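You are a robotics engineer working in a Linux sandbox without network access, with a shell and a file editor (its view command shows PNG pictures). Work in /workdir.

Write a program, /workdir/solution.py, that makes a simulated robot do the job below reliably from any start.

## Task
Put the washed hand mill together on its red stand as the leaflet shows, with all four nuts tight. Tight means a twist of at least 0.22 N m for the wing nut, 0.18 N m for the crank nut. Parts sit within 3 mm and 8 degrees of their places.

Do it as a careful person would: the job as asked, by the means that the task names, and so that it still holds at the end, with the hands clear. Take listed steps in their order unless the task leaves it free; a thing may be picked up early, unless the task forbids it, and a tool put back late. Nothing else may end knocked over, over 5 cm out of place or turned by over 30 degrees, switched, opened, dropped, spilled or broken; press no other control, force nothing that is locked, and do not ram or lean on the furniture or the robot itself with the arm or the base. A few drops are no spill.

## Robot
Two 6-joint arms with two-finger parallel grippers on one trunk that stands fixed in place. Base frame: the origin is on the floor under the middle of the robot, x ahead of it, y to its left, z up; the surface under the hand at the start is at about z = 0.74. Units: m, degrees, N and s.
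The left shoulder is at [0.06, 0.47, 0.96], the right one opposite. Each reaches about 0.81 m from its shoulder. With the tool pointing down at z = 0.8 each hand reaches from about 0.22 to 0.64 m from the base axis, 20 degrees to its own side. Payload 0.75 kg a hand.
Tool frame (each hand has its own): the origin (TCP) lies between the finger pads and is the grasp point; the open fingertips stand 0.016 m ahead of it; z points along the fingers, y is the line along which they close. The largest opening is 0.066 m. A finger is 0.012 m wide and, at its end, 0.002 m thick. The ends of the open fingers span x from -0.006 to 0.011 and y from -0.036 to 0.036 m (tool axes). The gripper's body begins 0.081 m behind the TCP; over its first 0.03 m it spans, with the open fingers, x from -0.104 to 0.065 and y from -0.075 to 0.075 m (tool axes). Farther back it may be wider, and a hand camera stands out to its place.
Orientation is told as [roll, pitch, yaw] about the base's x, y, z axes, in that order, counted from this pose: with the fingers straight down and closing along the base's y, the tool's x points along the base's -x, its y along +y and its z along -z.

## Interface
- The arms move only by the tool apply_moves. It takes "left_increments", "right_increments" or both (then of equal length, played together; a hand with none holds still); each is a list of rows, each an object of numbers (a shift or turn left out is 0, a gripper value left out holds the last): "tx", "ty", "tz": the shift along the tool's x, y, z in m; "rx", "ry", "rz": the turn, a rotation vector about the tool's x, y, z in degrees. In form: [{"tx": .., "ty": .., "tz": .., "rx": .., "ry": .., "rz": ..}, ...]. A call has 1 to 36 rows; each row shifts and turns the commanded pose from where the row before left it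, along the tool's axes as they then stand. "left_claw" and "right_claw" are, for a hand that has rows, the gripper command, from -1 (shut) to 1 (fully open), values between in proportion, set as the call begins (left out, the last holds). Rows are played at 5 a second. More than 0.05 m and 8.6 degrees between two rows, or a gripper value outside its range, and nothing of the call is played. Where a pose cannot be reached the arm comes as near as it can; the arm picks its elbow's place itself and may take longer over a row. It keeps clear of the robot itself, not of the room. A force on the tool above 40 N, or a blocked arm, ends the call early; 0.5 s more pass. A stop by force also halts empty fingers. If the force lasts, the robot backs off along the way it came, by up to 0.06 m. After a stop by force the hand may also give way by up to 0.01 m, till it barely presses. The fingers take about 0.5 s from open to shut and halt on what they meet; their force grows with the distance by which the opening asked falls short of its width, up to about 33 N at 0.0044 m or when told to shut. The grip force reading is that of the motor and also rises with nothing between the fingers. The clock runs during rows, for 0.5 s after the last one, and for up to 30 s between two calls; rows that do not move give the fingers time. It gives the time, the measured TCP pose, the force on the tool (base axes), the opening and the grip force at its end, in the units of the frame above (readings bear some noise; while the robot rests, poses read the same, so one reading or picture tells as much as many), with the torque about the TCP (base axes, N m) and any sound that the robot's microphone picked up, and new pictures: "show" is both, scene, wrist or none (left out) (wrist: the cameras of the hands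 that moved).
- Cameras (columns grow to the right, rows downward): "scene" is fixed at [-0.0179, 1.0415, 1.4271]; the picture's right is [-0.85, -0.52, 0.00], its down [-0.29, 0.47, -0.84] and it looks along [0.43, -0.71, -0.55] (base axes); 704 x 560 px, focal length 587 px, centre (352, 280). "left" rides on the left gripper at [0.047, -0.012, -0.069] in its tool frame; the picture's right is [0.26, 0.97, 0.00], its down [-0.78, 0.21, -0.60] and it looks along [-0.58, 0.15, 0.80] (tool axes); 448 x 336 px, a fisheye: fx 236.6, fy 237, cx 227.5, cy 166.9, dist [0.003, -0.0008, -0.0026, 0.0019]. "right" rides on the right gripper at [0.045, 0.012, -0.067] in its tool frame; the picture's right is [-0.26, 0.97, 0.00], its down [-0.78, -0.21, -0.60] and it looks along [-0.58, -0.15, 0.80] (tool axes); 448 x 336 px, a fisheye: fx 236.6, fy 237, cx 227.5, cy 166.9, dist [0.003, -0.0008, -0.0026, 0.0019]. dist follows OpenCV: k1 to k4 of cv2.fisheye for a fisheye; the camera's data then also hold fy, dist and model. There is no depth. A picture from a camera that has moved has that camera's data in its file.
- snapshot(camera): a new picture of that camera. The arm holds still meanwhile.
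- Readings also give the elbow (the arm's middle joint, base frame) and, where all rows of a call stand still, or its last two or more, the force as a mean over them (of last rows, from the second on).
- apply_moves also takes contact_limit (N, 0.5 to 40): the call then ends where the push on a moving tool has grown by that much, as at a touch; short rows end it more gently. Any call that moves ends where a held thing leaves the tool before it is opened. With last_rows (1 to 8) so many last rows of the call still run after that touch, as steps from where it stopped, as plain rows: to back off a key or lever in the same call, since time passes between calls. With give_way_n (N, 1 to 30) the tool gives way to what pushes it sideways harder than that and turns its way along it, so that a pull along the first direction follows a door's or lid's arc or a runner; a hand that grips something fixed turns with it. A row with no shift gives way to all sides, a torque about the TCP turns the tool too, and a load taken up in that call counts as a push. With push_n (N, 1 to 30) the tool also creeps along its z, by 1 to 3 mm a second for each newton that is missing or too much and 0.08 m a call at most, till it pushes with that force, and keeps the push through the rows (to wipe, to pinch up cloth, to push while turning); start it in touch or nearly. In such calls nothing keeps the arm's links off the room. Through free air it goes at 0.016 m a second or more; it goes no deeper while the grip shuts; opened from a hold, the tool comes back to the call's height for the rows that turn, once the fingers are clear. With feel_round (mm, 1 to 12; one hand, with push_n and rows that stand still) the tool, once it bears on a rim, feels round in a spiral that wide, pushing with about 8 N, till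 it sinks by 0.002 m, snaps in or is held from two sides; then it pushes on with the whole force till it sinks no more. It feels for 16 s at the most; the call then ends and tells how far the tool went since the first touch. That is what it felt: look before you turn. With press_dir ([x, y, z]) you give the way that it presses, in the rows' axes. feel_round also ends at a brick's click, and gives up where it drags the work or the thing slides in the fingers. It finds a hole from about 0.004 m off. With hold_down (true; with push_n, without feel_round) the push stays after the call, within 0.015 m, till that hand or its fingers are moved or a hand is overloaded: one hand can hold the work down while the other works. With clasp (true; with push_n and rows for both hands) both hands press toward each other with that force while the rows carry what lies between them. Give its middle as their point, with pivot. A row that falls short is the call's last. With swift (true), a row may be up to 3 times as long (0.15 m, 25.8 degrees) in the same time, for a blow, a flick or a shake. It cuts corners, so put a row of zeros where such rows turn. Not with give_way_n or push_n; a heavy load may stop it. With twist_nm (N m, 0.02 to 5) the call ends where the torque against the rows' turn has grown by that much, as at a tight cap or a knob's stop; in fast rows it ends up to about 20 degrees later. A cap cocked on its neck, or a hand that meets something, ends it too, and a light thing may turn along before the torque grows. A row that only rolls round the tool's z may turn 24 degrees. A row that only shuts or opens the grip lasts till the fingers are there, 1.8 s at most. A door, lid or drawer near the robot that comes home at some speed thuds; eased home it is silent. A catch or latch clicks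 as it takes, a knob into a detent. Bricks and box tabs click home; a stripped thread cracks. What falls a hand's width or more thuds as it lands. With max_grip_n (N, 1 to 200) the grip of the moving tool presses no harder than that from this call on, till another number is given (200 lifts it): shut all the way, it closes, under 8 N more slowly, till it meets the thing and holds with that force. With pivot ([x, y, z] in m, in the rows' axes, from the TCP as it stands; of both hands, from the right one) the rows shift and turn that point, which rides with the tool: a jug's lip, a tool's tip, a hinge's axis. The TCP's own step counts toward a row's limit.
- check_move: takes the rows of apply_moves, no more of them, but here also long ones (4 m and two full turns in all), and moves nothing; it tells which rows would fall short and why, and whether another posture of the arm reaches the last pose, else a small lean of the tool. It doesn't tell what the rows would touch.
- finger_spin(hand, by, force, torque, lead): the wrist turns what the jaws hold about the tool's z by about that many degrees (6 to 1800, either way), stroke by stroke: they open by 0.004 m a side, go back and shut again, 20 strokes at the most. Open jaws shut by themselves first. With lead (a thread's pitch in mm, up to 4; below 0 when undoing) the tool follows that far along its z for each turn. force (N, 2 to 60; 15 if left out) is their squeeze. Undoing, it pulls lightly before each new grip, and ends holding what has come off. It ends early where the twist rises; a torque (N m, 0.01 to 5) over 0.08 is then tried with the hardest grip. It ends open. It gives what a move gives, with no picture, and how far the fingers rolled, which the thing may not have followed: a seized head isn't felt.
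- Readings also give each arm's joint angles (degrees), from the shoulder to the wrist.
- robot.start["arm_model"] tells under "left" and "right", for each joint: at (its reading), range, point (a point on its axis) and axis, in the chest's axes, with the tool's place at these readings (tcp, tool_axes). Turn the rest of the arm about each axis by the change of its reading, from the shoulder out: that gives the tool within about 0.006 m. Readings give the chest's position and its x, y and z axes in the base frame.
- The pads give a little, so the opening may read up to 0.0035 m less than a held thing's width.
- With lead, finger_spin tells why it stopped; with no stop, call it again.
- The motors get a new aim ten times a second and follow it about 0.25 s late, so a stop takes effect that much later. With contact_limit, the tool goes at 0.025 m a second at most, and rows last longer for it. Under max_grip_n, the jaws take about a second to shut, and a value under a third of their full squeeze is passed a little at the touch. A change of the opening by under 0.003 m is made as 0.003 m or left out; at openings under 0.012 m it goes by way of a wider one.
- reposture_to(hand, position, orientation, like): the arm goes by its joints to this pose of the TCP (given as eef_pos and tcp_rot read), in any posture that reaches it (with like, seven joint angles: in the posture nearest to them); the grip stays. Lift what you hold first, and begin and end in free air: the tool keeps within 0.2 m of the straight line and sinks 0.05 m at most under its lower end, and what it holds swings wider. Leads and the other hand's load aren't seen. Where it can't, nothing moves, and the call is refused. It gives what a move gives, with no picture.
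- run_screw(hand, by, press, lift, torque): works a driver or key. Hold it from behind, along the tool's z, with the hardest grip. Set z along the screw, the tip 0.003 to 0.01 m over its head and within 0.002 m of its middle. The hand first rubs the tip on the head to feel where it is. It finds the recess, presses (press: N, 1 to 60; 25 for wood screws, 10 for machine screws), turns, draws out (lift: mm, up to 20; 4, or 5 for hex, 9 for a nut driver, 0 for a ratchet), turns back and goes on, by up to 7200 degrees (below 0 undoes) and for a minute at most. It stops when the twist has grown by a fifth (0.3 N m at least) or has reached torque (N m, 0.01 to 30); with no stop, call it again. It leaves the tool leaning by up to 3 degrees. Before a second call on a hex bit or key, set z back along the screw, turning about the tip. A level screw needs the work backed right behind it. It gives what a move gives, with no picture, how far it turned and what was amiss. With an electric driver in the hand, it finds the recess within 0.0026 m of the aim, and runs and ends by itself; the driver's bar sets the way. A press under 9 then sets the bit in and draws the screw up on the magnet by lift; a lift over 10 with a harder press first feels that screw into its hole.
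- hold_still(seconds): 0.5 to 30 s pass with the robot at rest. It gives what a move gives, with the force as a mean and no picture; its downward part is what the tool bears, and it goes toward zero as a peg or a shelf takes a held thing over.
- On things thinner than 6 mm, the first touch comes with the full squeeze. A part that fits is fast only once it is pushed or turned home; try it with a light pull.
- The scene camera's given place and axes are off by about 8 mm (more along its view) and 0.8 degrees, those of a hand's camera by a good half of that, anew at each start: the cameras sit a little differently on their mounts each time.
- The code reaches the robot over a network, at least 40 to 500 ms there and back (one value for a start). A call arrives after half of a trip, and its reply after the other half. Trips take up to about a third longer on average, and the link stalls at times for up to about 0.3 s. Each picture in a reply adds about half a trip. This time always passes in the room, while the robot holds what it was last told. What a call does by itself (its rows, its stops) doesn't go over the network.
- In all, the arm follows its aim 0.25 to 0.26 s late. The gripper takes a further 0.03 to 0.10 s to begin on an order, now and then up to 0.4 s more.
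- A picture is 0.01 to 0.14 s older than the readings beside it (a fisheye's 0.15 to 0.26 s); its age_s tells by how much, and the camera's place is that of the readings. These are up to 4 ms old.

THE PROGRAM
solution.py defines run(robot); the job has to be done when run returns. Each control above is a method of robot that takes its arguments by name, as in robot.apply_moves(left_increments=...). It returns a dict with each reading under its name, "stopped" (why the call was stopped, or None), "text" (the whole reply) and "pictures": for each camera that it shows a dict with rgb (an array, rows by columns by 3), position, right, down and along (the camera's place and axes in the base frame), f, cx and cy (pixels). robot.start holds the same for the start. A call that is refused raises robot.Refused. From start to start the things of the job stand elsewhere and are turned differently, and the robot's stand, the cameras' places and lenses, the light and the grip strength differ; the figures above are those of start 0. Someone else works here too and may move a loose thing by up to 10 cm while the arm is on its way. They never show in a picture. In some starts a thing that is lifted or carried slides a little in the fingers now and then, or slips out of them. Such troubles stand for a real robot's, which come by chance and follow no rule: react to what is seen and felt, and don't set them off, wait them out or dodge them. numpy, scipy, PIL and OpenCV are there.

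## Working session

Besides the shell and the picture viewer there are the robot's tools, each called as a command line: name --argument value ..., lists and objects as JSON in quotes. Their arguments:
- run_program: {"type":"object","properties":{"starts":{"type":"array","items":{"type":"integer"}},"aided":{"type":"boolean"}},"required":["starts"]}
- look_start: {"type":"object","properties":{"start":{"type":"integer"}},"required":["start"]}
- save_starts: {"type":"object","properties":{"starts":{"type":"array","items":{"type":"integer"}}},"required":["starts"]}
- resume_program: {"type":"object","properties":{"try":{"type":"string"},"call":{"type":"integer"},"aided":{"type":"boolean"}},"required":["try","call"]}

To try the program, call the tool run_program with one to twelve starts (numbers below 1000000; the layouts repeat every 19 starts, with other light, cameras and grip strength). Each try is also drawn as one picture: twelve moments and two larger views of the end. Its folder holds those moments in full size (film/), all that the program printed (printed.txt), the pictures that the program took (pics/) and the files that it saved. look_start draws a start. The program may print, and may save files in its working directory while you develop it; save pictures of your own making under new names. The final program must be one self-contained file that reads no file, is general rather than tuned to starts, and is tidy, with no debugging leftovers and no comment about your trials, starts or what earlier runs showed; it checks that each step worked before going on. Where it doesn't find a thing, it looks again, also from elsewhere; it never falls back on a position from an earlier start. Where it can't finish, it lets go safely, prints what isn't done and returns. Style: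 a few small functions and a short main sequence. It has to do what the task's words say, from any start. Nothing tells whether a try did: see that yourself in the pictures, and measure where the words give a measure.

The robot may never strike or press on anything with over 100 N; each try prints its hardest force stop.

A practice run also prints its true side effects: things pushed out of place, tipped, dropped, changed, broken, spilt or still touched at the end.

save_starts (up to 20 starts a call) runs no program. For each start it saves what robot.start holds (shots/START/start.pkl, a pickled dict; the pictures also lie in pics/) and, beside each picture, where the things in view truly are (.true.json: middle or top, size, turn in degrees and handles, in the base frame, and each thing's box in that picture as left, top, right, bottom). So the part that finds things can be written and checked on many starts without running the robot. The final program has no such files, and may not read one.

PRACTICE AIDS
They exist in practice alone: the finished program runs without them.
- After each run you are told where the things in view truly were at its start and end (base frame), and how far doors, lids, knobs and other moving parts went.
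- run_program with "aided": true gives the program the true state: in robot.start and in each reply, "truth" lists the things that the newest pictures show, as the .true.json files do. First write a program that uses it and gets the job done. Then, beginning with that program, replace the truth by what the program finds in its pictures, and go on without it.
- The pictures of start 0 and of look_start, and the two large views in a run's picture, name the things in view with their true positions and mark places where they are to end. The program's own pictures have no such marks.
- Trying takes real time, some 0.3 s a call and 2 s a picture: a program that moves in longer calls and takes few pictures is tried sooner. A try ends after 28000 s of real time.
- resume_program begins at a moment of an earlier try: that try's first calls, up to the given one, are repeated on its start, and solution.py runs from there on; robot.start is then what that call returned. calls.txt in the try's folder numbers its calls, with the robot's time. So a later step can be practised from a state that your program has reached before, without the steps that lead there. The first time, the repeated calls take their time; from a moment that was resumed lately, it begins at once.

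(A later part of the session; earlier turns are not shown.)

```bash
cd /workdir && cat src/h_plan.py src/i_bench.py
```

```text
# ---------------------------------------------------------------- planning

TRUNK_TOP = 0.97
BODY = Shape(box(-20, 20, 75, -100, -81), slab([(38, -74), (55, -61), (68, -79), (51, -96), (20, -96), (20, -84)], 24),
             box(-104, -20, 24, -145, -95), box(-35, 35, 40, -200, -100), step=11 * MM).skin
FINGER_TIP = SHAPES['finger'].skin[SHAPES['finger'].skin[:, 2] > -8 * MM]
FINGER_ROOT = SHAPES['finger'].skin[SHAPES['finger'].skin[:, 2] <= -8 * MM][::5]
FOREARM_SIDES = np.array([(0.036 * np.cos(a), 0.036 * np.sin(a), -z) for a in np.arange(10) * 36 * DEG
                          for z in np.arange(-0.02, 0.3, 0.02)])
Plan = namedtuple('Plan', 'cost arm grip hold gap goal', defaults=[np.inf] + 5 * [None])


def both(points, gap):
    """Points of one finger, on both fingers at this opening."""
    points = points + (0, gap / 2, 0)
    return np.vstack([points, points * (1, -1, 1)])


def hand_points(*gaps):
    return np.vstack([BODY[::2], *(both(np.vstack([FINGER_ROOT[::3], FINGER_TIP[::10]]), gap) for gap in gaps)])


def spots(poses, points):
    """Where the points lie at each of many poses."""
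    poses = poses.astype(np.float32)
    return points.astype(np.float32) @ poses[:, :3, :3].swapaxes(1, 2) + poses[:, None, :3, 3]


class Terrain:
    """The heights of what stands on the table, widened by several margins."""
    MARGINS = {0: 0.0, 1: 1.5 * MM, 2: 3.5 * MM, 4: 6.5 * MM, 7: 12 * MM, 11: 20 * MM}

    def __init__(self, things, keep_off):
        heights = np.maximum(height_map(things), keep_off)
        heights[(X < 0.155) & (abs(Y) < 0.2)] = TRUNK_TOP - TABLE
        heights = np.where(heights > 0, heights + TABLE, 0).astype(np.float32)
        self.layers = [(cv2.dilate(heights, disc(radius)), margin) for radius, margin in self.MARGINS.items()]

    def room(self, points):
        """For each set of points, its distance from the things, up to 25 mm."""
        over, room = np.ravel_multi_index(cells(points), CELLS), np.full(len(points), 25 * MM)
        for layer, margin in self.layers:
            room = np.minimum(room, np.maximum((points[..., 2] - layer.take(over)).min(1), margin))
        return room

    def arm_room(self, arm, q, points):
        """The same for the forearm and for points that ride with the tool, with the table counted in."""
        rooms = []
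        for some in np.array_split(q, len(q) // 200 + 1):
            tools = arm.tool(some)
            forearms = tools @ shift(z=-HAND) @ turn(-some[:, 5]) @ turn(-some[:, 4], 1)
            places = np.hstack([spots(tools, points), spots(forearms, FOREARM_SIDES)])
            rooms.append(np.minimum(self.room(places), places[..., 2].min(1) - TABLE))
        return np.concatenate(rooms)


def strain(q):
    """How awkward postures are: near a joint's limit, or stretched; infinite where they cannot be taken."""
    margin = np.minimum(q - LIMITS[0], LIMITS[1] - q) / DEG
    cost = (np.clip(1 - margin / (10, 10, 22, 25, 20, 25), 0, 1) ** 2).sum(-1) * 2 + (q[..., 5] / np.pi) ** 2 * 0.2
    return np.where(margin.min(-1) > 0.8, cost, np.inf)


def slant(tools):
    """The angle between the fingers and straight down."""
    return np.arccos(np.clip(-tools[..., 2, 2], -1, 1))


def route(arm, goal, terrain, points):
    """Postures that lead to the goal, high enough for the points that ride with the tool to clear everything."""
    def risk(a, b, leaving=False):
        ends = spots(arm.tool(np.linspace(a, b, 5)), points[::20])
        count = int(norm(np.diff(ends, axis=0), axis=2).max() * 4 / (12 * MM)) + 2
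        room = terrain.arm_room(arm, np.linspace(a, b, count), points)
        tight = room < 3 * MM
        return (np.clip(1 - room / (20 * MM), 0, 1) ** 2).sum() + 100 * tight[tight.argmin() * leaving:].sum()

    def ways_up(q):
        tool, ways = arm.tool(q), [(0.0, q)]
        back = -unit((tool[:3, 3] - arm.shoulder[:3, 3]) * (1, 1, 0))
        for rise in np.arange(0.04, min(0.34, 1.15 - tool[2, 3]), 0.04):
            above = arm.joints(np.array([shift(*(rise * UP + b * back)) @ tool for b in np.arange(0, rise + 0.01, 0.02)]))
            ways += [(rise + risk(q, way, True), way) for way in above[reachable(above)][:1]]
        return ways

    best, pairs = (np.inf, []), itertools.product(ways_up(arm.q), ways_up(goal))
    for cost, a, b in sorted(((up + down, a, b) for (up, a), (down, b) in pairs), key=cheapest):
        if cost < best[0]:
            best = min(best, (cost + risk(a, b), [a, b, goal]), key=cheapest)
    if best[0] > 100:
        raise Blocked('there is no free way for the arm')
    return [q for q, last in zip(best[1], [arm.q, *best[1]]) if abs(q - last).max() > 1e-6]


class Grip:
    """A way to pinch a part, in millimetres and degrees in its own frame: at which height, how wide it is there, how
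    far the fingertips reach past that point and from which sides. A wall is pinched at a `radius` and has a `slope`;
    a knob stands `aside`. `middle` is the point across the fingers that meets the part."""

    def __init__(self, z, width, past=5, sides=range(0, 360, 5), radius=0, slope=0, aside=0, middle=2.5, squeeze=200):
        self.width, self.sides, self.squeeze = width * MM, np.radians(sides), squeeze
        self.origin, self.point = shift(aside * MM), shift(0, radius * MM, z * MM) @ turn(-slope * DEG, 0)
        self.pinch = shift(middle * MM, 0, TIP - past * MM)
        self.release = np.clip(self.width + 6 * MM, 14 * MM, OPENING)
        self.rolls = (0, np.pi) if radius or slope else (0,)

    def tools(self, limit, fine):
        """The tool's poses in the part's frame, tilted up to a limit. A tilted fingertip is drawn back a little."""
        tilts = np.arange(-limit, limit + 1, 2 if fine else 8) * DEG
        back = np.array([shift(z=-min(2.5 * abs(np.sin(2 * tilt)), 1.5) * MM) for tilt in tilts])
        sides = turn(self.sides if fine or len(self.sides) < 12 else self.sides[::3])[:, None]
        return np.concatenate([self.origin @ sides @ self.point @ turn(np.pi + tilts, 1) @ turn(roll)
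                               @ inv(self.pinch) @ back for roll in self.rolls]).reshape(-1, 4, 4)


# The first grip of each part serves to put it in its place, the others only to move it about on the table.
GRIPS = {
    'bush': [Grip(24.5, 34)],
    'shaft': [Grip(122, 16, 8, range(0, 360, 60))],
    'sweeper': [Grip(18, 32, 5, range(30, 390, 60)), Grip(21, 32, 2.5)],
    'round plate': [Grip(13.5, 31.2)],
    'auger': [Grip(31, 34, 8)],
    'guard': [Grip(34, 4, 6, range(135, 410, 5), 56)],
    'spacer': [Grip(18, 18, 8), Grip(21, 18, 3)],
    'eared plate': [Grip(13.5, 58)],
    'buffer': [Grip(5.5, 22, 4, squeeze=8)],
    'wing nut': [Grip(6.5, 16.8, 4.5, (0, 180), middle=0.7), Grip(18, 38.6, 5, (90, 270)), Grip(5.75, 11.5, 4, [0], slope=90)],
    'hopper': [Grip(62, 3, 7, radius=51.3, slope=21.6)],
    'crank': [Grip(7.5, 26, 5, [*range(-30, 45, 5), *range(150, 215, 5)]),
              Grip(37, 25, 6, [*range(45, 140, 5), *range(225, 320, 5)], aside=89.5)],
    'crank nut': [Grip(12.5, 31.4, middle=0.7), Grip(14.5, 31.4, 3)],
}
LIFT = 40 * MM


def reach_costs(arm, tools, rise):
    """How awkward it is to come straight down to these poses from so far above."""
    cost = np.maximum(strain(arm.joints(tools)), 0.5 * strain(arm.joints(shift(z=rise) @ tools)))
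    return np.where(slant(tools) < 58 * DEG, cost + (slant(tools) / (35 * DEG)) ** 2, np.inf)


def ease(arm, points):
    """How awkward it is for an arm to pinch something at these points."""
    tools = np.array([turn(arm.bearing(points.T)) @ turn(np.pi - tilt, 1) for tilt in np.arange(0, 57, 7) * DEG])
    tools[..., :3, 3] = points
    return reach_costs(arm, tools, LIFT).min(0)


def crowding(arm, tools, gap, terrain, tip_terrain):
    """How tight it is for the hand at these poses; infinite where it would strike something."""
    tips = spots(tools, both(FINGER_TIP, gap))
    tip_room = np.where(tips[..., 2].min(1) > TABLE - 0.5 * MM, tip_terrain.room(tips), 0)
    room = terrain.arm_room(arm, arm.joints(tools), np.vstack([BODY, both(FINGER_ROOT, gap)]))
    cost = np.clip(1 - tip_room / (6 * MM), 0, 1) ** 2 + 1.5 * np.clip(1 - room / (12 * MM), 0, 1) ** 2
    return np.where((tip_room > 0.5 * MM) & (room > 1.2 * MM), cost + 4 * (room < 2.5 * MM), np.inf)


def pickups(arms, thing, grips, others, keep_off):
    """The ways to take a thing: for each arm and grip a plan of arrays, without a goal."""
    terrains = Terrain([*others, thing], keep_off), Terrain(others, keep_off)
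    for fine in (False, True):
        ways = []
        for arm, (rank, grip) in itertools.product(arms, enumerate(grips)):
            holds = grip.tools(176 if lean(thing.pose) > 30 * DEG else 56, fine)
            askew = np.arcsin(np.clip(abs((thing.pose @ holds)[:, 2, 1]), 0, 1)) * (thing.name != 'hopper')
            costs = reach_costs(arm, thing.pose @ holds, LIFT) + np.where(askew < 30 * DEG, 3 * askew ** 2, np.inf)
            holds, costs = holds[np.isfinite(costs)], costs[np.isfinite(costs)] + 0.3 * rank
            if len(holds):
                gaps = np.minimum(grip.width + np.array([18, 12, 7]) * MM, OPENING)
                tight = np.array([crowding(arm, thing.pose @ holds, gap, *terrains) + 0.3 * k for k, gap in enumerate(gaps)])
                ways.append(Plan(costs + tight.min(0), arm, grip, holds, gaps[tight.argmin(0)]))
        if least_cost(ways) < 2.5:
            break
    return ways


def least_cost(ways):
    return min((way.cost.min() for way in ways), default=np.inf)


def best_plan(ways, goals, goal_costs, rise, terrain):
    """The cheapest pair of a way to take a thing and a goal to let it go at."""
    best = Plan()
    for costs, arm, grip, holds, gaps, _ in ways:
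        some = np.argsort(costs)[:min(np.isfinite(costs).sum(), 200000 // len(goals))]
        bounds = [reach_costs(arm, goals @ holds[k], rise) + costs[k] + goal_costs for k in some]
        bounds = np.ravel(bounds)
        order = np.argsort(bounds)[:np.isfinite(bounds).sum()]
        for batch in np.array_split(order, len(order) // 150 + 1)[:60]:
            if not len(batch) or bounds[batch[0]] > best.cost:
                break
            hold, goal = some[batch // len(goals)], batch % len(goals)
            total = bounds[batch] + crowding(arm, goals[goal] @ holds[hold], grip.release, terrain, terrain)
            k = total.argmin()
            best = min(best, Plan(total[k], arm, grip, holds[hold[k]], gaps[hold[k]], goals[goal[k]]), key=cheapest)
    return best


# ---------------------------------------------------------------- looking, taking and putting down

SEARCH_ORDER = ('hopper', 'eared plate', 'round plate', 'guard', 'crank', 'sweeper', 'crank nut', 'block', 'bush',
                'spacer', 'auger', 'wing nut', 'buffer')
COUNTS = {'spacer': 3, 'buffer': 3, 'wing nut': 3}
SLIPS = [spread(x, 0, z, 0, tilt, 0) for x, z in ((0, 0), (0, 3), (0, 6), (0, -3), (3, 0), (-3, 0)) for tilt in (0, 9, -9)]
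IN_FINGERS = spread(0.5, 0.3, 0.3, 1, 2, 1)


def posture(arm, bearing, reach, height, out=0, side=0, roll=0):
    """Joint angles for a hand held over the table; degrees count toward the arm's own side."""
    return unchain(turn(bearing * DEG * arm.outward) @ shift(reach, 0, height - arm.shoulder[2, 3])
                   @ turn(side * DEG * arm.outward, 0) @ turn(np.pi - out * DEG, 1) @ turn(roll * DEG * arm.outward))


def parking(arm):
    return posture(arm, 30, 0.3, 1.05)


def riding_points(arm, *gaps):
    """Points on the hand, at these openings or its present one, and on what it holds."""
    points = hand_points(*gaps or [arm.gap])
    if arm.load:
        skin = arm.load.shape.skin
        points = np.vstack([points, carry(inv(arm.hold), skin[::len(skin) // 700])])
    return points


class Bench:
    """The two arms and all that is known about the table. `mill` lists the stand and what is already on it,
    `keep_off` holds the heights of obstacles that have no model, and `ground` marks what is surely table."""

    def __init__(self, robot):
        self.arms = [Arm(robot, 'right'), Arm(robot, 'left')]
        self.things, self.mill, self.ground = [], [], None
        self.keep_off = np.zeros(CELLS, np.float32)

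    def others(self, *things):
        return [other for other in self.things if other not in things]

    def near(self, thing):
        return [other for other in self.others(thing)
                if norm(other.centre - thing.centre) < other.shape.radius + thing.shape.radius + 0.1]

    def terrain(self, *without):
        return Terrain(self.others(*without), self.keep_off)

    def above(self, arm, pose, least, points, room=4 * MM):
        """The lowest pose, at least so far straight over this one, that leaves room for the riding points."""
        poses = np.array([shift(z=rise) @ pose for rise in np.arange(0, 0.24, 3 * MM)])
        poses = poses[:max(np.cumprod(reachable(arm.joints(poses))).sum(), 1)]
        clear = self.terrain(arm.load).arm_room(arm, np.nan_to_num(arm.joints(poses)), points) > room
        clear[:int(least / (3 * MM))], clear[-1] = False, True
        return poses[clear.argmax()]

    def withdraw(self, arm, least):
        """Lifts a hand straight up until it is free to move on."""
        points = riding_points(arm) if arm.load else riding_points(arm, arm.gap, OPENING)
        arm.glide(self.above(arm, arm.tool(), least, points, 7 * MM), 6 * MM if arm.load else 10 * MM)

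    def move(self, arm, q, gap=None, **options):
        """Takes an arm, and what it holds, over everything to a posture. An empty hand sets its opening."""
        path = route(arm, q, self.terrain(arm.load), riding_points(arm, gap or arm.gap))
        arm.follow(path, 25 * MM if arm.load else 40 * MM, claw=gap and claw(gap), **{'rest': 2, **options})

    def travel(self, arm, pose, gap=None, **options):
        """The same to a pose of the tool, once the other arm is out of the way."""
        for other in self.arms:
            if other is not arm and abs(other.q - parking(other)).max() > 6 * DEG:
                self.move(other, parking(other))
        self.move(arm, arm.joints(pose), gap, **options)

    def view_from(self, arm, pose):
        self.travel(arm, pose, OPENING, rest=3, show='wrist')
        return View(arm)

    def peek(self, point, radius, count):
        """Takes pictures of a place from several sides."""
        arm = min(self.arms, key=lambda arm: norm(arm.shoulder[:3, 3] - point))
        poses = np.array([shift(*point) @ turn(side) @ turn(np.pi - tilt, 1) @ turn(roll - side) @ shift(-8 * MM, 0, -away)
                          for away in 50 * MM + np.array([1.2, 2, 3, 4.5]) * np.clip(radius, 20 * MM, 60 * MM)
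                          for side in arm.bearing(point) + np.arange(-90, 181, 45) * DEG
                          for tilt in np.array([4, 18, 32, 46, 58]) * DEG for roll in np.arange(0, 360, 45) * DEG])
        costs = strain(arm.joints(poses)) + slant(poses) ** 2 + 8 * norm(poses[:, :3, 3] - point, axis=1)
        poses, costs = poses[np.isfinite(costs)], costs[np.isfinite(costs)]
        if not len(poses):
            return []
        costs[self.terrain().arm_room(arm, arm.joints(poses), hand_points(0, OPENING / 2, OPENING)[::2]) < 15 * MM] = np.inf
        sights, views = unit((poses @ arm.mount)[:, :3, 3] - point), []
        for _ in range(count + 3):
            if len(views) == count or not np.isfinite(costs).any():
                break
            k = np.argmin(costs + 0.15 * abs(arm.joints(poses) - arm.q).max(1))
            with suppress(Blocked):
                views.append(self.view_from(arm, poses[k]))
            costs = costs + 4 * np.clip(1 - norm(sights - sights[k], axis=1) / 0.7, 0, 1)
        return views

    def survey(self):
        """Takes pictures of the whole table."""
        views = []
        for arm, bearings in zip(self.arms, ((8, -10, -27, -44, -61), (35, 12, -11, -34, -57))):
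            for stop in ([(a, 0.33, 0.97, -12, 0, 0) for a in bearings] + [(a, 0.53, 0.98, 12, 0, 155) for a in bearings[::-1]]
                         + [(a - 12, 0.42, 0.98, 8, 15, 80) for a in bearings[:3]]
                         + [(bearings[3], 0.5, 0.98, 20, 10, 60), (bearings[4] + 8, 0.5, 0.98, 20, -10, -60)]
                         + [(a + 8, 0.38, 1.02, 0, -18, -90) for a in bearings[3:0:-1]]):
                with suppress(Blocked):
                    views.append(self.view_from(arm, arm.tool(posture(arm, *stop))))
        return views

    def area(self):
        return (X > 0.22) & (X < 0.8) & (clearance(self.keep_off == 0) > 16 * MM)

    def explore(self):
        """Calibrates the arms, then finds the stand, the leaflet and the parts."""
        for _ in range(3):
            views = self.survey()
            calibrate(self.arms, views)
            search = Search(views, self.area())
            self.mill = [stand for _, stand in search.find('stand', 1, [])]
            if self.mill:
                break
        else:
            raise Missing('the stand is nowhere to be seen')
        self.things, parts = list(self.mill), []
        for name in SEARCH_ORDER:
            if name == 'crank':
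                self.keep_off = leaflet_heights(views, self.things)
                search.area = self.area()
            found = search.find(name, COUNTS.get(name, 1), self.things)
            if name == 'bush' and not (found and found[0][0] > SURE):
                found = search.find(name, 1, self.things, fallen=True)
            shaft = [(merit, Thing('shaft', thing.pose @ shift(z=4 * MM))) for merit, thing in found if name == 'block']
            parts = best_apart(parts + found + shaft)
            self.things = self.mill + [thing for _, thing in parts]
        self.ground = hull(height_map(self.things))

    def search(self, name, known, spot=None):
        """Finds a thing that is not among the known ones: round a spot if one is given, then all over the table."""
        if spot is not None:
            area = self.area() & (np.hypot(X - spot[0], Y - spot[1]) < 0.15)
            for merit, thing in Search(self.peek(np.r_[spot[:2], TABLE], 0.08, 4), area).find(name, 1, known, fallen=True):
                if merit > SURE - 0.1:
                    return thing
        for _ in range(2):
            for _, thing in Search(self.survey(), self.area()).find(name, 1, known, fallen=True):
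                return thing
        raise Missing(f'the {name} is nowhere to be seen')

    def loose(self, name):
        """A part of this name that is not yet on the mill."""
        if not any(thing.name == name for thing in self.others(*self.mill)):
            self.things.append(self.search(name, self.things))
        return next(thing for thing in self.others(*self.mill) if thing.name == name)

    def measure(self, thing):
        """Fixes the pose of a loose thing from close by, and tells whether it is there."""
        views, others, pose = self.peek(thing.centre, thing.shape.radius, 2), self.near(thing), thing.pose
        if thing.name in ('round plate', 'auger', 'shaft') and lean(thing.pose) < 10 * DEG:
            adjust(thing, views, spread(2, 2, 1, 0.1, 0.1, 5), others)
            best_turn(thing, views, others, range(0, 60, 12))
        if weigh(thing, views, others, height_map(others)) > LIKELY:
            return True
        thing.pose = pose
        return False

    def locate(self, thing):
        """Measures a loose thing, wherever it has got to."""
        if not self.measure(thing):
            thing.pose = self.search(thing.name, self.others(thing), thing.centre).pose
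            if not self.measure(thing):
                raise Trouble(f'the {thing.name} cannot be made out')

    def see_load(self, arm, leeway=IN_FINGERS):
        """Looks how the load lies in the fingers; where it fits badly, also as if it had slipped."""
        view, thing, trials = arm.look(), arm.load, []
        tool = arm.tool(view.q)
        pinch, others = tool @ arm.grip.pinch, self.near(thing)
        for slip in SLIPS:
            thing.pose = pinch @ motion(slip) @ inv(arm.grip.pinch) @ inv(arm.hold)
            move, support = fit([thing], [view], pinch, leeway * (0.3 if arm.grip is GRIPS['wing nut'][0] else 1), others)
            trials.append((0.07 * slip.any() - support, move @ thing.pose))
            if trials[0][0] < -0.5:
                break
        thing.pose = min(trials, key=cheapest)[1]
        arm.hold = inv(thing.pose) @ tool
        return view

    def see_mill(self, views, point, others, leeway=0.5):
        """Corrects the place of the whole mill, as it appears from where these pictures were taken."""
        move, _ = fit(self.mill, views, shift(*point), spread(leeway, leeway, leeway / 5, 0.003, 0.003, 0.05), others, 4)
        for thing in self.mill:
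            thing.pose = move @ thing.pose
        return move

    def take(self, thing, plan):
        """Pinches a thing as planned, and lifts it."""
        arm, grip, pose = plan.arm, plan.grip, thing.pose @ plan.hold
        tips, skin = carry(pose, TIP * UP), thing.skin
        rise = skin[norm((skin - tips)[:, :2], axis=1) < 35 * MM, 2].max() - tips[2]
        self.travel(arm, self.above(arm, pose, rise + 12 * MM, hand_points(plan.gap)), plan.gap)
        move, support = fit([thing], [arm.look()], shift(*thing.centre), spread(1, 1, 0.1, 0.1, 0.1, 1), self.near(thing))
        if support < 0.3:
            raise Trouble(f'the {thing.name} is not where it was')
        thing.pose = move @ thing.pose
        pose = thing.pose @ plan.hold
        arm.settle(shift(z=rise + 5 * MM) @ pose, 1.5 * MM, 3 * MM)
        arm.glide(shift(z=1.5 * MM) @ pose)
        arm.settle(pose, 1.4 * MM, 1.1 * MM)
        if not arm.shut(grip):
            raise Trouble(f'the fingers have missed the {thing.name}')
        centring = carry(inv(arm.tool()) @ pose, grip.pinch[:3, 3])[1] * arm.tool()[:3, 1] * (1, 1, 0)
        arm.load, arm.grip, arm.source = thing, grip, thing.pose
        arm.hold = inv(shift(*-centring) @ thing.pose) @ arm.tool()
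        self.see_load(arm, spread(1, 0.5, 0.3, 1, 0.5, 3))
        self.withdraw(arm, 30 * MM)
        self.see_load(arm)

    def let_go(self, arm, rest, rise):
        """Opens the hand, counts on the load to come to rest at a pose, and leaves it."""
        arm.open(arm.grip.release)
        arm.load.pose, arm.load = rest, None
        self.withdraw(arm, rise)

    def set_down(self, arm, goal, rest):
        """Carries the load to a goal, and lets it go there."""
        self.travel(arm, self.above(arm, goal @ arm.hold, 25 * MM, riding_points(arm)))
        self.see_load(arm, IN_FINGERS * (1, 1, 1, 1, 2, 1))
        arm.glide(shift(z=4 * MM) @ goal @ arm.hold)
        arm.glide(shift(z=-1.5 * MM) @ goal @ arm.hold, free=False)
        self.let_go(arm, rest, 30 * MM)

    def recover(self):
        """Frees the hands after a trouble. What they still hold goes back to where it came from."""
        for arm in self.arms:
            if arm.load and not arm.shut(arm.grip):
                arm.load.pose, arm.load = arm.tool() @ inv(arm.hold), None
            if abs(arm.q - parking(arm)).max() > 6 * DEG:
                if not arm.load:
                    arm.open(arm.gap + 12 * MM)
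                with suppress(Trouble):
                    self.withdraw(arm, 20 * MM)
            if arm.load:
                self.set_down(arm, arm.source, arm.source)

    @contextmanager
    def attempt(self):
        """Goes on after a trouble, with the hands free."""
        try:
            yield
        except Trouble as trouble:
            print(f'Starting over, as {trouble}.')
            self.recover()

    def park(self):
        for arm in self.arms:
            self.move(arm, parking(arm))
```

```bash
cd /workdir && cat src/j_mill.py
```

```text
# ---------------------------------------------------------------- the steps of the leaflet

ANY_TURN, SIXTHS = range(0, 360, 15), range(0, 360, 60)
CRANK_HEADING = -90 * DEG


class Step:
    """A part's place. Heights are those of its underside over the stand's, in millimetres: at its seat, at the
    narrow gates on its way down, clear of everything, and how far it may be left to slide down by itself.
    A nut also has the torque that it needs."""

    def __init__(self, name, seat, gates, clear, host='stand', turns=ANY_TURN, post=None, slide=0, torque=0):
        self.name, self.host, self.turns, self.post, self.slide, self.torque = name, host, turns, post, slide, torque
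        self.seat, self.gates, self.clear = seat * MM, np.array(gates) * MM, clear * MM

    def axis(self, mill, height):
        """The upright frame on the part's way down at this height."""
        stand, host = mill[0].pose, named(mill, self.host).pose
        point = carry(host, (stand[2, 3] + height - host[2, 3]) * UP)
        if self.post is not None:
            point = carry(stand @ turn(self.post * DEG), (POST * MM, 0, height))
        return shift(*point) @ turn(heading(host if self.host == 'shaft' else stand))

    def offset(self, mill, thing):
        """How far a thing is beside the axis, and over the seat."""
        miss = thing.pose[:3, 3] - self.axis(mill, self.seat)[:3, 3]
        return norm(miss[:2]), miss[2]

    def goals(self, mill):
        """The poses in which the part may be let go, and their costs."""
        seat, slides = self.axis(mill, self.seat), range(0, self.slide + 1, 4 if self.slide > 6 else 2)
        return (np.array([shift(z=slide * MM) @ seat @ turn(angle * DEG) for angle in self.turns for slide in slides]),
                np.array([slide / 15 for _ in self.turns for slide in slides]))


POSTS = (0, 120, 240)
STEPS = [
    Step('bush', 32, [50], 50, slide=6),
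    Step('shaft', 34, [60], 60, 'bush', range(30, 390, 60)),
    Step('sweeper', 52, [186, 162], 186, 'shaft', SIXTHS, slide=48),
    Step('round plate', 75, [197, 173], 197, 'shaft', SIXTHS, slide=32),
    Step('auger', 93, [197, 173], 197, 'shaft', SIXTHS, slide=8),
    Step('guard', 44, [], 197, turns=[0], slide=20),
    *(Step('spacer', 60, [114], 114, post=post, slide=8) for post in POSTS),
    Step('eared plate', 86, [114], 197, turns=POSTS, slide=16),
    *(Step('buffer', 93, [114], 114, post=post, slide=4) for post in POSTS),
    *(Step('wing nut', 102, [114], 114, post=post, torque=0.22) for post in POSTS),
    Step('hopper', 93, [105], 197, 'eared plate', slide=4),
    Step('crank', 173, [197, 185], 197, 'shaft', SIXTHS),
    Step('crank nut', 186.5, [197], 197, 'shaft', torque=0.18),
]


def named(things, name):
    return next(thing for thing in things if thing.name == name)


# ---------------------------------------------------------------- bringing parts within easy reach

EASY = 3.5


def ways_to_take(bench, thing, grips):
    return pickups(bench.arms, thing, grips, bench.others(thing), bench.keep_off)


def direct_plan(bench, step, thing):
    ways = ways_to_take(bench, thing, GRIPS[thing.name][:1])
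    return best_plan(ways, *step.goals(bench.mill), step.clear - step.seat + 10 * MM, bench.terrain(thing))


def stances(thing):
    """Poses over the origin in which to let go of a thing, each with the pose in which it then comes to rest:
    as it lies now, or a quarter turn nearer to upright, which may fall a little short."""
    for rest in resting_poses(thing.shape)[thing.name == 'shaft':]:
        righting = lean(thing.pose) - lean(rest)
        if -20 * DEG < righting < 120 * DEG:
            for tilt in np.array([0, 12, 24] if righting > 45 * DEG else [0]) * DEG:
                pose = shift(*rest[:3, 3]) @ turn(tilt, 0) @ shift(*-rest[:3, 3]) @ rest
                yield shift(z=TABLE - carry(pose, thing.shape.skin)[:, 2].min()) @ pose, rest, tilt


def stopovers(bench, step, thing, ways, count=30):
    """Goals on free parts of the table from which a part is easy to take further: poses, rests and costs."""
    room = clearance(np.maximum(height_map(bench.things), bench.keep_off) == 0) - thing.shape.radius
    free = np.argwhere(((room > 8 * MM) & (clearance(bench.ground) > 25 * MM))[::10, ::10]) * 10
    points = np.c_[CORNER + free * CELL, np.full(len(free), TABLE + 20 * MM)]
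    seat = carry(bench.mill[0].pose, [(step.seat + 30 * MM) * UP])
    there = np.min([ease(way.arm, points) + way.cost.min() for way in ways], 0)
    onward = np.min([ease(arm, points) + np.minimum(ease(arm, seat), 9) for arm in bench.arms], 0)
    costs = onward + 2 * np.clip(1 - room[tuple(free.T)] / (60 * MM), 0, 1) ** 2
    some = np.argsort(there + costs)[:count]
    places = np.concatenate([shift(*points[k, :2]) @ turn(np.arange(0, 360, 30) * DEG) for k in some])
    halfway = places @ shift(z=TABLE + 10 * MM) @ turn(45 * DEG, 0) @ turn(np.pi, 1)
    righting = np.min([reach_costs(arm, halfway @ turn(roll * DEG), LIFT) for arm in bench.arms for roll in (90, -90)], 0)
    return map(np.concatenate, zip(*[
        (places @ pose, places @ rest,
         np.repeat(costs[some], 12) + (tilt / (17 * DEG)) ** 2 + (4 + righting if lean(rest) > 30 * DEG else 0))
        for pose, rest, tilt in stances(thing)]))


def ferry_plan(bench, step, thing, look_ahead=True):
    """The best move to a stopover, with the cost of the way on from there counted in, and the rest there."""
    ways, terrain = ways_to_take(bench, thing, GRIPS[thing.name]), bench.terrain(thing)
    best, pose = (Plan(), None), thing.pose
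    if not ways:
        return best
    goals, rests, costs = stopovers(bench, step, thing, ways)
    for _ in range(4):
        plan = best_plan(ways, goals, costs, LIFT, terrain)
        if plan.cost >= best[0].cost:
            break
        thing.pose = rest = rests[norm(goals - plan.goal, axis=(1, 2)).argmin()]
        onward = min(direct_plan(bench, step, thing).cost, 20) if look_ahead and lean(rest) < 30 * DEG else 0
        thing.pose = pose
        if plan.cost + onward < best[0].cost:
            best = plan._replace(cost=plan.cost + onward), rest
        if onward < 2:
            break
        alike = np.exp(-norm(goals[:, :3, 3] - plan.goal[:3, 3], axis=1) / 0.05) * (1 + goals[:, :3, 0] @ plan.goal[:3, 0])
        costs = costs + 2 * alike
    return best


def ferry(bench, thing, plan, rest):
    bench.take(thing, plan)
    bench.set_down(plan.arm, plan.goal, rest)


def make_ready(bench, step, thing):
    """Moves a part about on the table, if need be, until it can be taken to its place; returns that plan."""
    for _ in range(5):
        bench.locate(thing)
        plan = direct_plan(bench, step, thing)
        detour, rest = ferry_plan(bench, step, thing) if plan.cost > EASY else (Plan(), None)
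        if plan.cost < detour.cost + 1:
            return plan
        if not np.isfinite(detour.cost):
            break
        ferry(bench, thing, detour, rest)
    raise Trouble(f'the {thing.name} cannot be taken as it lies')


def hemmed_in_later(bench, steps):
    """The parts, with their steps, that are much easier to take now than once the mill has grown."""
    mill, fixed = list(bench.mill), [thing for thing in bench.things if thing.name == 'block']
    for step, after in zip(steps, steps[1:] + [None]):
        if not after or after.name != step.name:
            for thing in [thing for thing in bench.others(*bench.mill) if thing.name == step.name != 'shaft']:
                later = least_cost(pickups(bench.arms, thing, GRIPS[step.name], mill + fixed, bench.keep_off))
                if later > EASY and least_cost(ways_to_take(bench, thing, GRIPS[step.name])) < later - 1:
                    yield step, thing
        mill.append(Thing(step.name, step.goals(mill)[0][0]))


def fetch_ahead(bench, steps):
    """Brings out the parts that the growing mill would hem in."""
    for step, thing in hemmed_in_later(bench, steps):
        for _ in range(3):
            with bench.attempt():
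                bench.locate(thing)
                plan, rest = ferry_plan(bench, step, thing, look_ahead=False)
                if np.isfinite(plan.cost):
                    ferry(bench, thing, plan, rest)
                break


# ---------------------------------------------------------------- putting parts on

PECKS = [(0, 0)] * 3 + [(r * np.cos(2.4 * k), r * np.sin(2.4 * k)) for k, r in enumerate(np.linspace(0.5, 2.2, 15) * MM)]


def look_down(bench, arm, step, height):
    """Corrects the poses of the load and of the mill under it from one picture."""
    view, host = bench.see_load(arm), named(bench.mill, step.host)
    bench.see_mill([view], step.axis(bench.mill, height)[:3, 3], [arm.load])
    if step.host != 'stand':
        move, _ = fit([host], [view], host.pose, spread(0.5, 0.5, 0.01, 0.01, 0.01, 1), bench.others(host), 4)
        host.pose = move @ host.pose


def enter(bench, arm, step, gate, angle):
    """Dips the load at a gate, each time after a fresh look and later a little to one side, until it sinks in."""
    def lower(depth, offset=(0, 0)):
        arm.glide(shift(*offset) @ step.axis(bench.mill, gate - depth) @ turn(angle) @ arm.hold, 2.5 * MM, free=depth < 0)
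        return step.axis(bench.mill, gate)[2, 3] - (arm.tool() @ inv(arm.hold))[2, 3]

    enough = 2.2 * MM if step.torque else 3.5 * MM
    for offset in PECKS:
        lower(-5 * MM)
        look_down(bench, arm, step, gate)
        lower(-2.5 * MM, offset)
        depth = lower(4.5 * MM, offset)
        if depth > enough or depth > 1.2 * MM and lower(7 * MM) > enough:
            return
    raise Trouble(f'the {step.name} does not go into its place')


def turning_range(bench, arm, step, angle):
    """The angles about its stud through which the hand can turn a held nut, in the order that tightens it."""
    angles = angle + np.arange(360, -361, -5) * DEG
    high, low = [arm.joints(step.axis(bench.mill, step.clear + rise) @ turn(angles) @ arm.hold) for rise in (15 * MM, -7 * MM)]
    good = (strain(high) < 3) & (abs(np.diff(high[:, 5], append=9)) < 1)
    good &= bench.terrain(arm.load).arm_room(arm, np.nan_to_num(low), BODY) > 4 * MM
    good[len(angles) // 2] = True
    bad = np.flatnonzero(np.r_[True, ~good[1:]])
    return angles[bad[bad < len(angles) // 2].max() + 1:bad[bad > len(angles) // 2].min()]


def put_on(bench, step, thing):
    """Takes a part to its place and lets it go there; a nut gets its first turn."""
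    plan = make_ready(bench, step, thing)
    arm, mill = plan.arm, bench.mill
    angle, release = heading(plan.goal) - heading(step.axis(mill, 0)), plan.goal[2, 3] - mill[0].pose[2, 3]
    bench.take(thing, plan)
    angles = turning_range(bench, arm, step, angle) if step.torque else np.array([angle])
    bench.travel(arm, bench.above(arm, step.axis(mill, step.clear) @ turn(angles[0]) @ arm.hold, 12 * MM, riding_points(arm)))
    for gate in step.gates:
        enter(bench, arm, step, gate, angles[0])
    if step.torque:
        arm.follow(arm.joints(step.axis(mill, step.clear - 7 * MM) @ turn(angles) @ arm.hold), free=False)
        bench.let_go(arm, step.axis(mill, step.clear - 4.5 * MM) @ turn(angles[-1]), 25 * MM)
    else:
        arm.glide(step.axis(mill, release) @ turn(angle) @ arm.hold, free=False)
        bench.let_go(arm, step.axis(mill, step.seat) @ turn(angle), max(step.clear - release, 20 * MM) + 10 * MM)


def is_seated(bench, step, thing):
    """Looks whether a part sits in its place. If it has stuck on its way down, its pose is set to where it is."""
    seat = step.axis(bench.mill, step.seat)
    thing.pose = seat = seat @ turn(heading(thing.pose) - heading(seat))
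    views, others, trials = bench.peek(thing.centre, thing.shape.radius, 2), bench.near(thing), []
    seat = bench.see_mill(views, thing.centre, [thing], 1) @ seat
    for rise in np.arange(0, step.clear - step.seat + 4 * MM, 4 * MM):
        thing.pose = shift(z=rise) @ seat
        tilt = 2 if thing.name == 'crank' else 0.3
        trials.append((0.05 * (rise > 0) - adjust(thing, views, spread(1, 1, 1, tilt, tilt, 1), others, 4), thing.pose))
        if trials[0][0] < -0.55:
            break
    doubt, thing.pose = min(trials, key=cheapest)
    return doubt < -0.3 and step.offset(bench.mill, thing)[1] < 2.8 * MM


# ---------------------------------------------------------------- nuts

PITCH, SPIN_GAP = 1.25 * MM, 48 * MM
WRENCH_GRIPS = {'wing nut': Grip(8, 16.8, 3.5), 'crank nut': Grip(12.5, 31.4)}


def wrench_pose(nut, slope):
    """The tool's pose on a nut, with the fingers along an axis of the given slope."""
    grip = WRENCH_GRIPS[nut.name]
    return (shift(*(nut.pose @ grip.point)[:3, 3]) @ slope @ turn(heading(nut.pose)) @ turn(np.pi, 1)
            @ shift(z=-grip.pinch[2, 3]))


def wrench_posture(bench, step, nut):
    """The arm, and the least slope, with which the hand can roll all round a nut on its stud."""
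    terrain = Terrain([thing for thing in bench.others(nut) if thing.name != 'buffer'], bench.keep_off)
    slopes = [(turn(side) @ turn(tilt, 1) @ turn(-side), tilt) for tilt in np.arange(0, 27) * DEG
              for side in np.arange(0, 360 if tilt else 1, 8) * DEG]
    best, seated = (np.inf,), Thing(nut.name, step.axis(bench.mill, step.seat))
    for arm, (slope, tilt) in itertools.product(bench.arms, slopes):
        tool = wrench_pose(seated, slope)
        cost = strain(arm.joints(shift(z=14 * MM) @ tool) * (1 - ROLL)) + tilt / (6 * DEG)
        if cost < best[0]:
            sweep = arm.joints(tool) * (1 - ROLL) + np.arange(-165, 166, 10)[:, None] * DEG * ROLL
            room = terrain.arm_room(arm, sweep, np.vstack([BODY, both(FINGER_ROOT, SPIN_GAP)])).min()
            best = min(best, (cost + 4 * max(1 - room / (4 * MM), 0) + 100 * (room < 1 * MM), arm, slope), key=cheapest)
    if best[0] > 100:
        raise Trouble(f'there is no room to turn the {nut.name}')
    return best[1:]


def wrench_joints(arm, nut, slope, start):
    """The posture on a nut with the last joint at `start`, or for a wing nut at the next angle that suits its wings."""
    q = arm.joints(wrench_pose(nut, slope))
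    q[5] = start + ((q[5] - start) % np.pi if nut.name == 'wing nut' else 0)
    return q


def approach_nut(bench, arm, nut, slope, start):
    pose = arm.tool(wrench_joints(arm, nut, slope, start))
    bench.travel(arm, bench.above(arm, pose, 25 * MM, hand_points(SPIN_GAP)), SPIN_GAP)
    arm.glide(shift(z=3 * MM) @ pose)


def grasp_nut(bench, arm, nut, slope, start):
    """Rolls the open hand back, looks how far the nut has come, and shuts on it."""
    q = wrench_joints(arm, nut, slope, start)
    arm.roll(q[5] - arm.q[5], wait=2, claw=claw(SPIN_GAP))
    view, sway = arm.look(), 0.7 if nut.name == 'crank nut' else 0.02
    nut.pose = bench.see_mill([view], nut.centre, [nut]) @ nut.pose
    if nut.name == 'wing nut':
        best_turn(nut, [view], bench.near(nut), (0, 15, 30))
    adjust(nut, [view], spread(sway, sway, 1.5, 0.01, 0.01, 8 * (nut.name == 'wing nut') + 0.01), bench.near(nut))
    arm.settle(arm.tool(wrench_joints(arm, nut, slope, q[5] - np.pi / 2 * (nut.name == 'wing nut'))), 1.2 * MM, 1.2 * MM)
    if not arm.shut(WRENCH_GRIPS[nut.name]):
        raise Trouble(f'the fingers have missed the {nut.name}')


def feel_tight(arm, end, torque):
    """Rolls on in small steps, up to an angle of the last joint, and tells whether the nut resists enough."""
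    twists = [0.0] * 3
    for _ in range(30):
        if arm.q[5] > end - 3 * DEG:
            break
        arm.roll(min(end - arm.q[5], max(torque + 0.25 - twists[-1], 0.15) * 28 * DEG))
        twists.append(arm.twist())
        if twists[-1] > torque + 0.18 or min(twists[-3:]) > torque + 0.06:
            return True
    return False


def tighten(bench, step, nut):
    """Runs a nut down its thread in long strokes, and tightens it in careful ones. The shaft would turn along with
    the crank nut, so the hand brakes it by leaning it against its bush: gently in the long strokes, firmly in the
    careful ones, which are so short that the push stays on the flat of a finger."""
    arm, slope = wrench_posture(bench, step, nut)
    free_shaft, limit, firm = step.host == 'shaft', np.inf, 9
    inward = -unit((nut.centre - arm.shoulder[:3, 3]) * (1, 1, 0)) * free_shaft
    approach_nut(bench, arm, nut, slope, -160 * DEG)
    for _ in range(30):
        careful = min(step.offset(bench.mill, nut)[1], limit) < 1.2 * MM
        grasp_nut(bench, arm, nut, slope, -125 * DEG if careful and free_shaft else -160 * DEG)
        start, height = arm.q[5], min(step.offset(bench.mill, nut)[1], limit)
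        end = min(start + (70 if careful and free_shaft else 320 if free_shaft else 180) * DEG, 165 * DEG)
        if careful:
            firm = min(firm + 0.7, 15)
            with arm.pressing(firm * inward - 2 * UP):
                tight = feel_tight(arm, end, step.torque)
        else:
            tight, limit = False, 0
            with suppress(Trouble), arm.pressing(4.5 * inward - 3 * UP):
                arm.roll(np.clip((height - 0.8 * MM) / PITCH * 2 * np.pi, 20 * DEG, end - start), pace=14 * DEG, twist_nm=0.2)
                limit = height - 0.5 * PITCH * (arm.q[5] - start) / (2 * np.pi)
        nut.pose = nut.pose @ shift(z=-PITCH * (arm.q[5] - start) / (2 * np.pi)) @ turn(start - arm.q[5])
        if tight:
            arm.open(SPIN_GAP)
            bench.withdraw(arm, 30 * MM)
            if step.offset(bench.mill, nut)[1] > 2.8 * MM:
                raise Trouble(f'the {nut.name} jams above its seat')
            return
    raise Trouble(f'the {nut.name} does not get tight')


def point_crank(bench, step):
    """Turns the shaft by its tight nut: first to settle it in the middle, then until the crank points as shown."""
    crank, nut, angle = named(bench.mill, 'crank'), named(bench.mill, 'crank nut'), 300 * DEG
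    bench.mill.remove(nut)
    arm, slope = wrench_posture(bench, step, nut)
    for _ in range(4):
        approach_nut(bench, arm, nut, slope, -angle / 2)
        grasp_nut(bench, arm, nut, slope, -angle / 2)
        centring = shift(*(bench.mill[0].pose - nut.pose)[:2, 3])
        arm.glide(centring @ arm.tool(), free=False)
        arm.roll(angle, pace=14 * DEG, twist_nm=0.2)
        nut.pose = centring @ nut.pose
        arm.open(SPIN_GAP)
        bench.withdraw(arm, 30 * MM)
        crank.pose = step.axis(bench.mill, crank.pose[2, 3] - bench.mill[0].pose[2, 3])
        best_turn(crank, bench.peek(nut.centre, 0.06, 2), bench.near(crank), range(0, 360, 4))
        angle = wrap(heading(crank.pose) - heading(bench.mill[0].pose) - CRANK_HEADING)
        if abs(angle) < 4 * DEG:
            return
    raise Trouble('the crank does not point as the leaflet shows')


# ---------------------------------------------------------------- the job

def install(bench, step):
    """Gets one part into its place, starting over where something goes wrong."""
    thing = bench.loose(step.name)
    if step.name == 'crank nut':
        knob_ring = abs(np.hypot(X - bench.mill[0].pose[0, 3], Y - bench.mill[0].pose[1, 3]) - 89.5 * MM) < 14 * MM
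        bench.keep_off[knob_ring] = 234 * MM
    for _ in range(6):
        with bench.attempt():
            if not step.torque or step.offset(bench.mill, thing)[0] > 5 * MM:
                put_on(bench, step, thing)
            if step.torque:
                tighten(bench, step, thing)
                return bench.mill.append(thing)
        with bench.attempt():
            if not step.torque and step.offset(bench.mill, thing)[0] < 5 * MM and is_seated(bench, step, thing):
                return bench.mill.append(thing)
    raise Trouble(f'the {step.name} could not be put in its place')


def run(robot):
    bench, steps = Bench(robot), list(STEPS)
    try:
        bench.park()
        bench.explore()
        while steps:
            if steps[0].name in ('bush', 'sweeper'):
                fetch_ahead(bench, steps)
            install(bench, steps[0])
            steps.pop(0)
        point_crank(bench, STEPS[-1])
        print('The mill is put together and its four nuts are tight.')
    except (Trouble, Missing, robot.Refused) as trouble:
        print(f'Stopped, as {trouble}. Not in place:', ', '.join(step.name for step in steps) or 'nothing')
    with suppress(Trouble, robot.Refused):
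        bench.recover()
    with suppress(Trouble, robot.Refused):
        bench.park()
```

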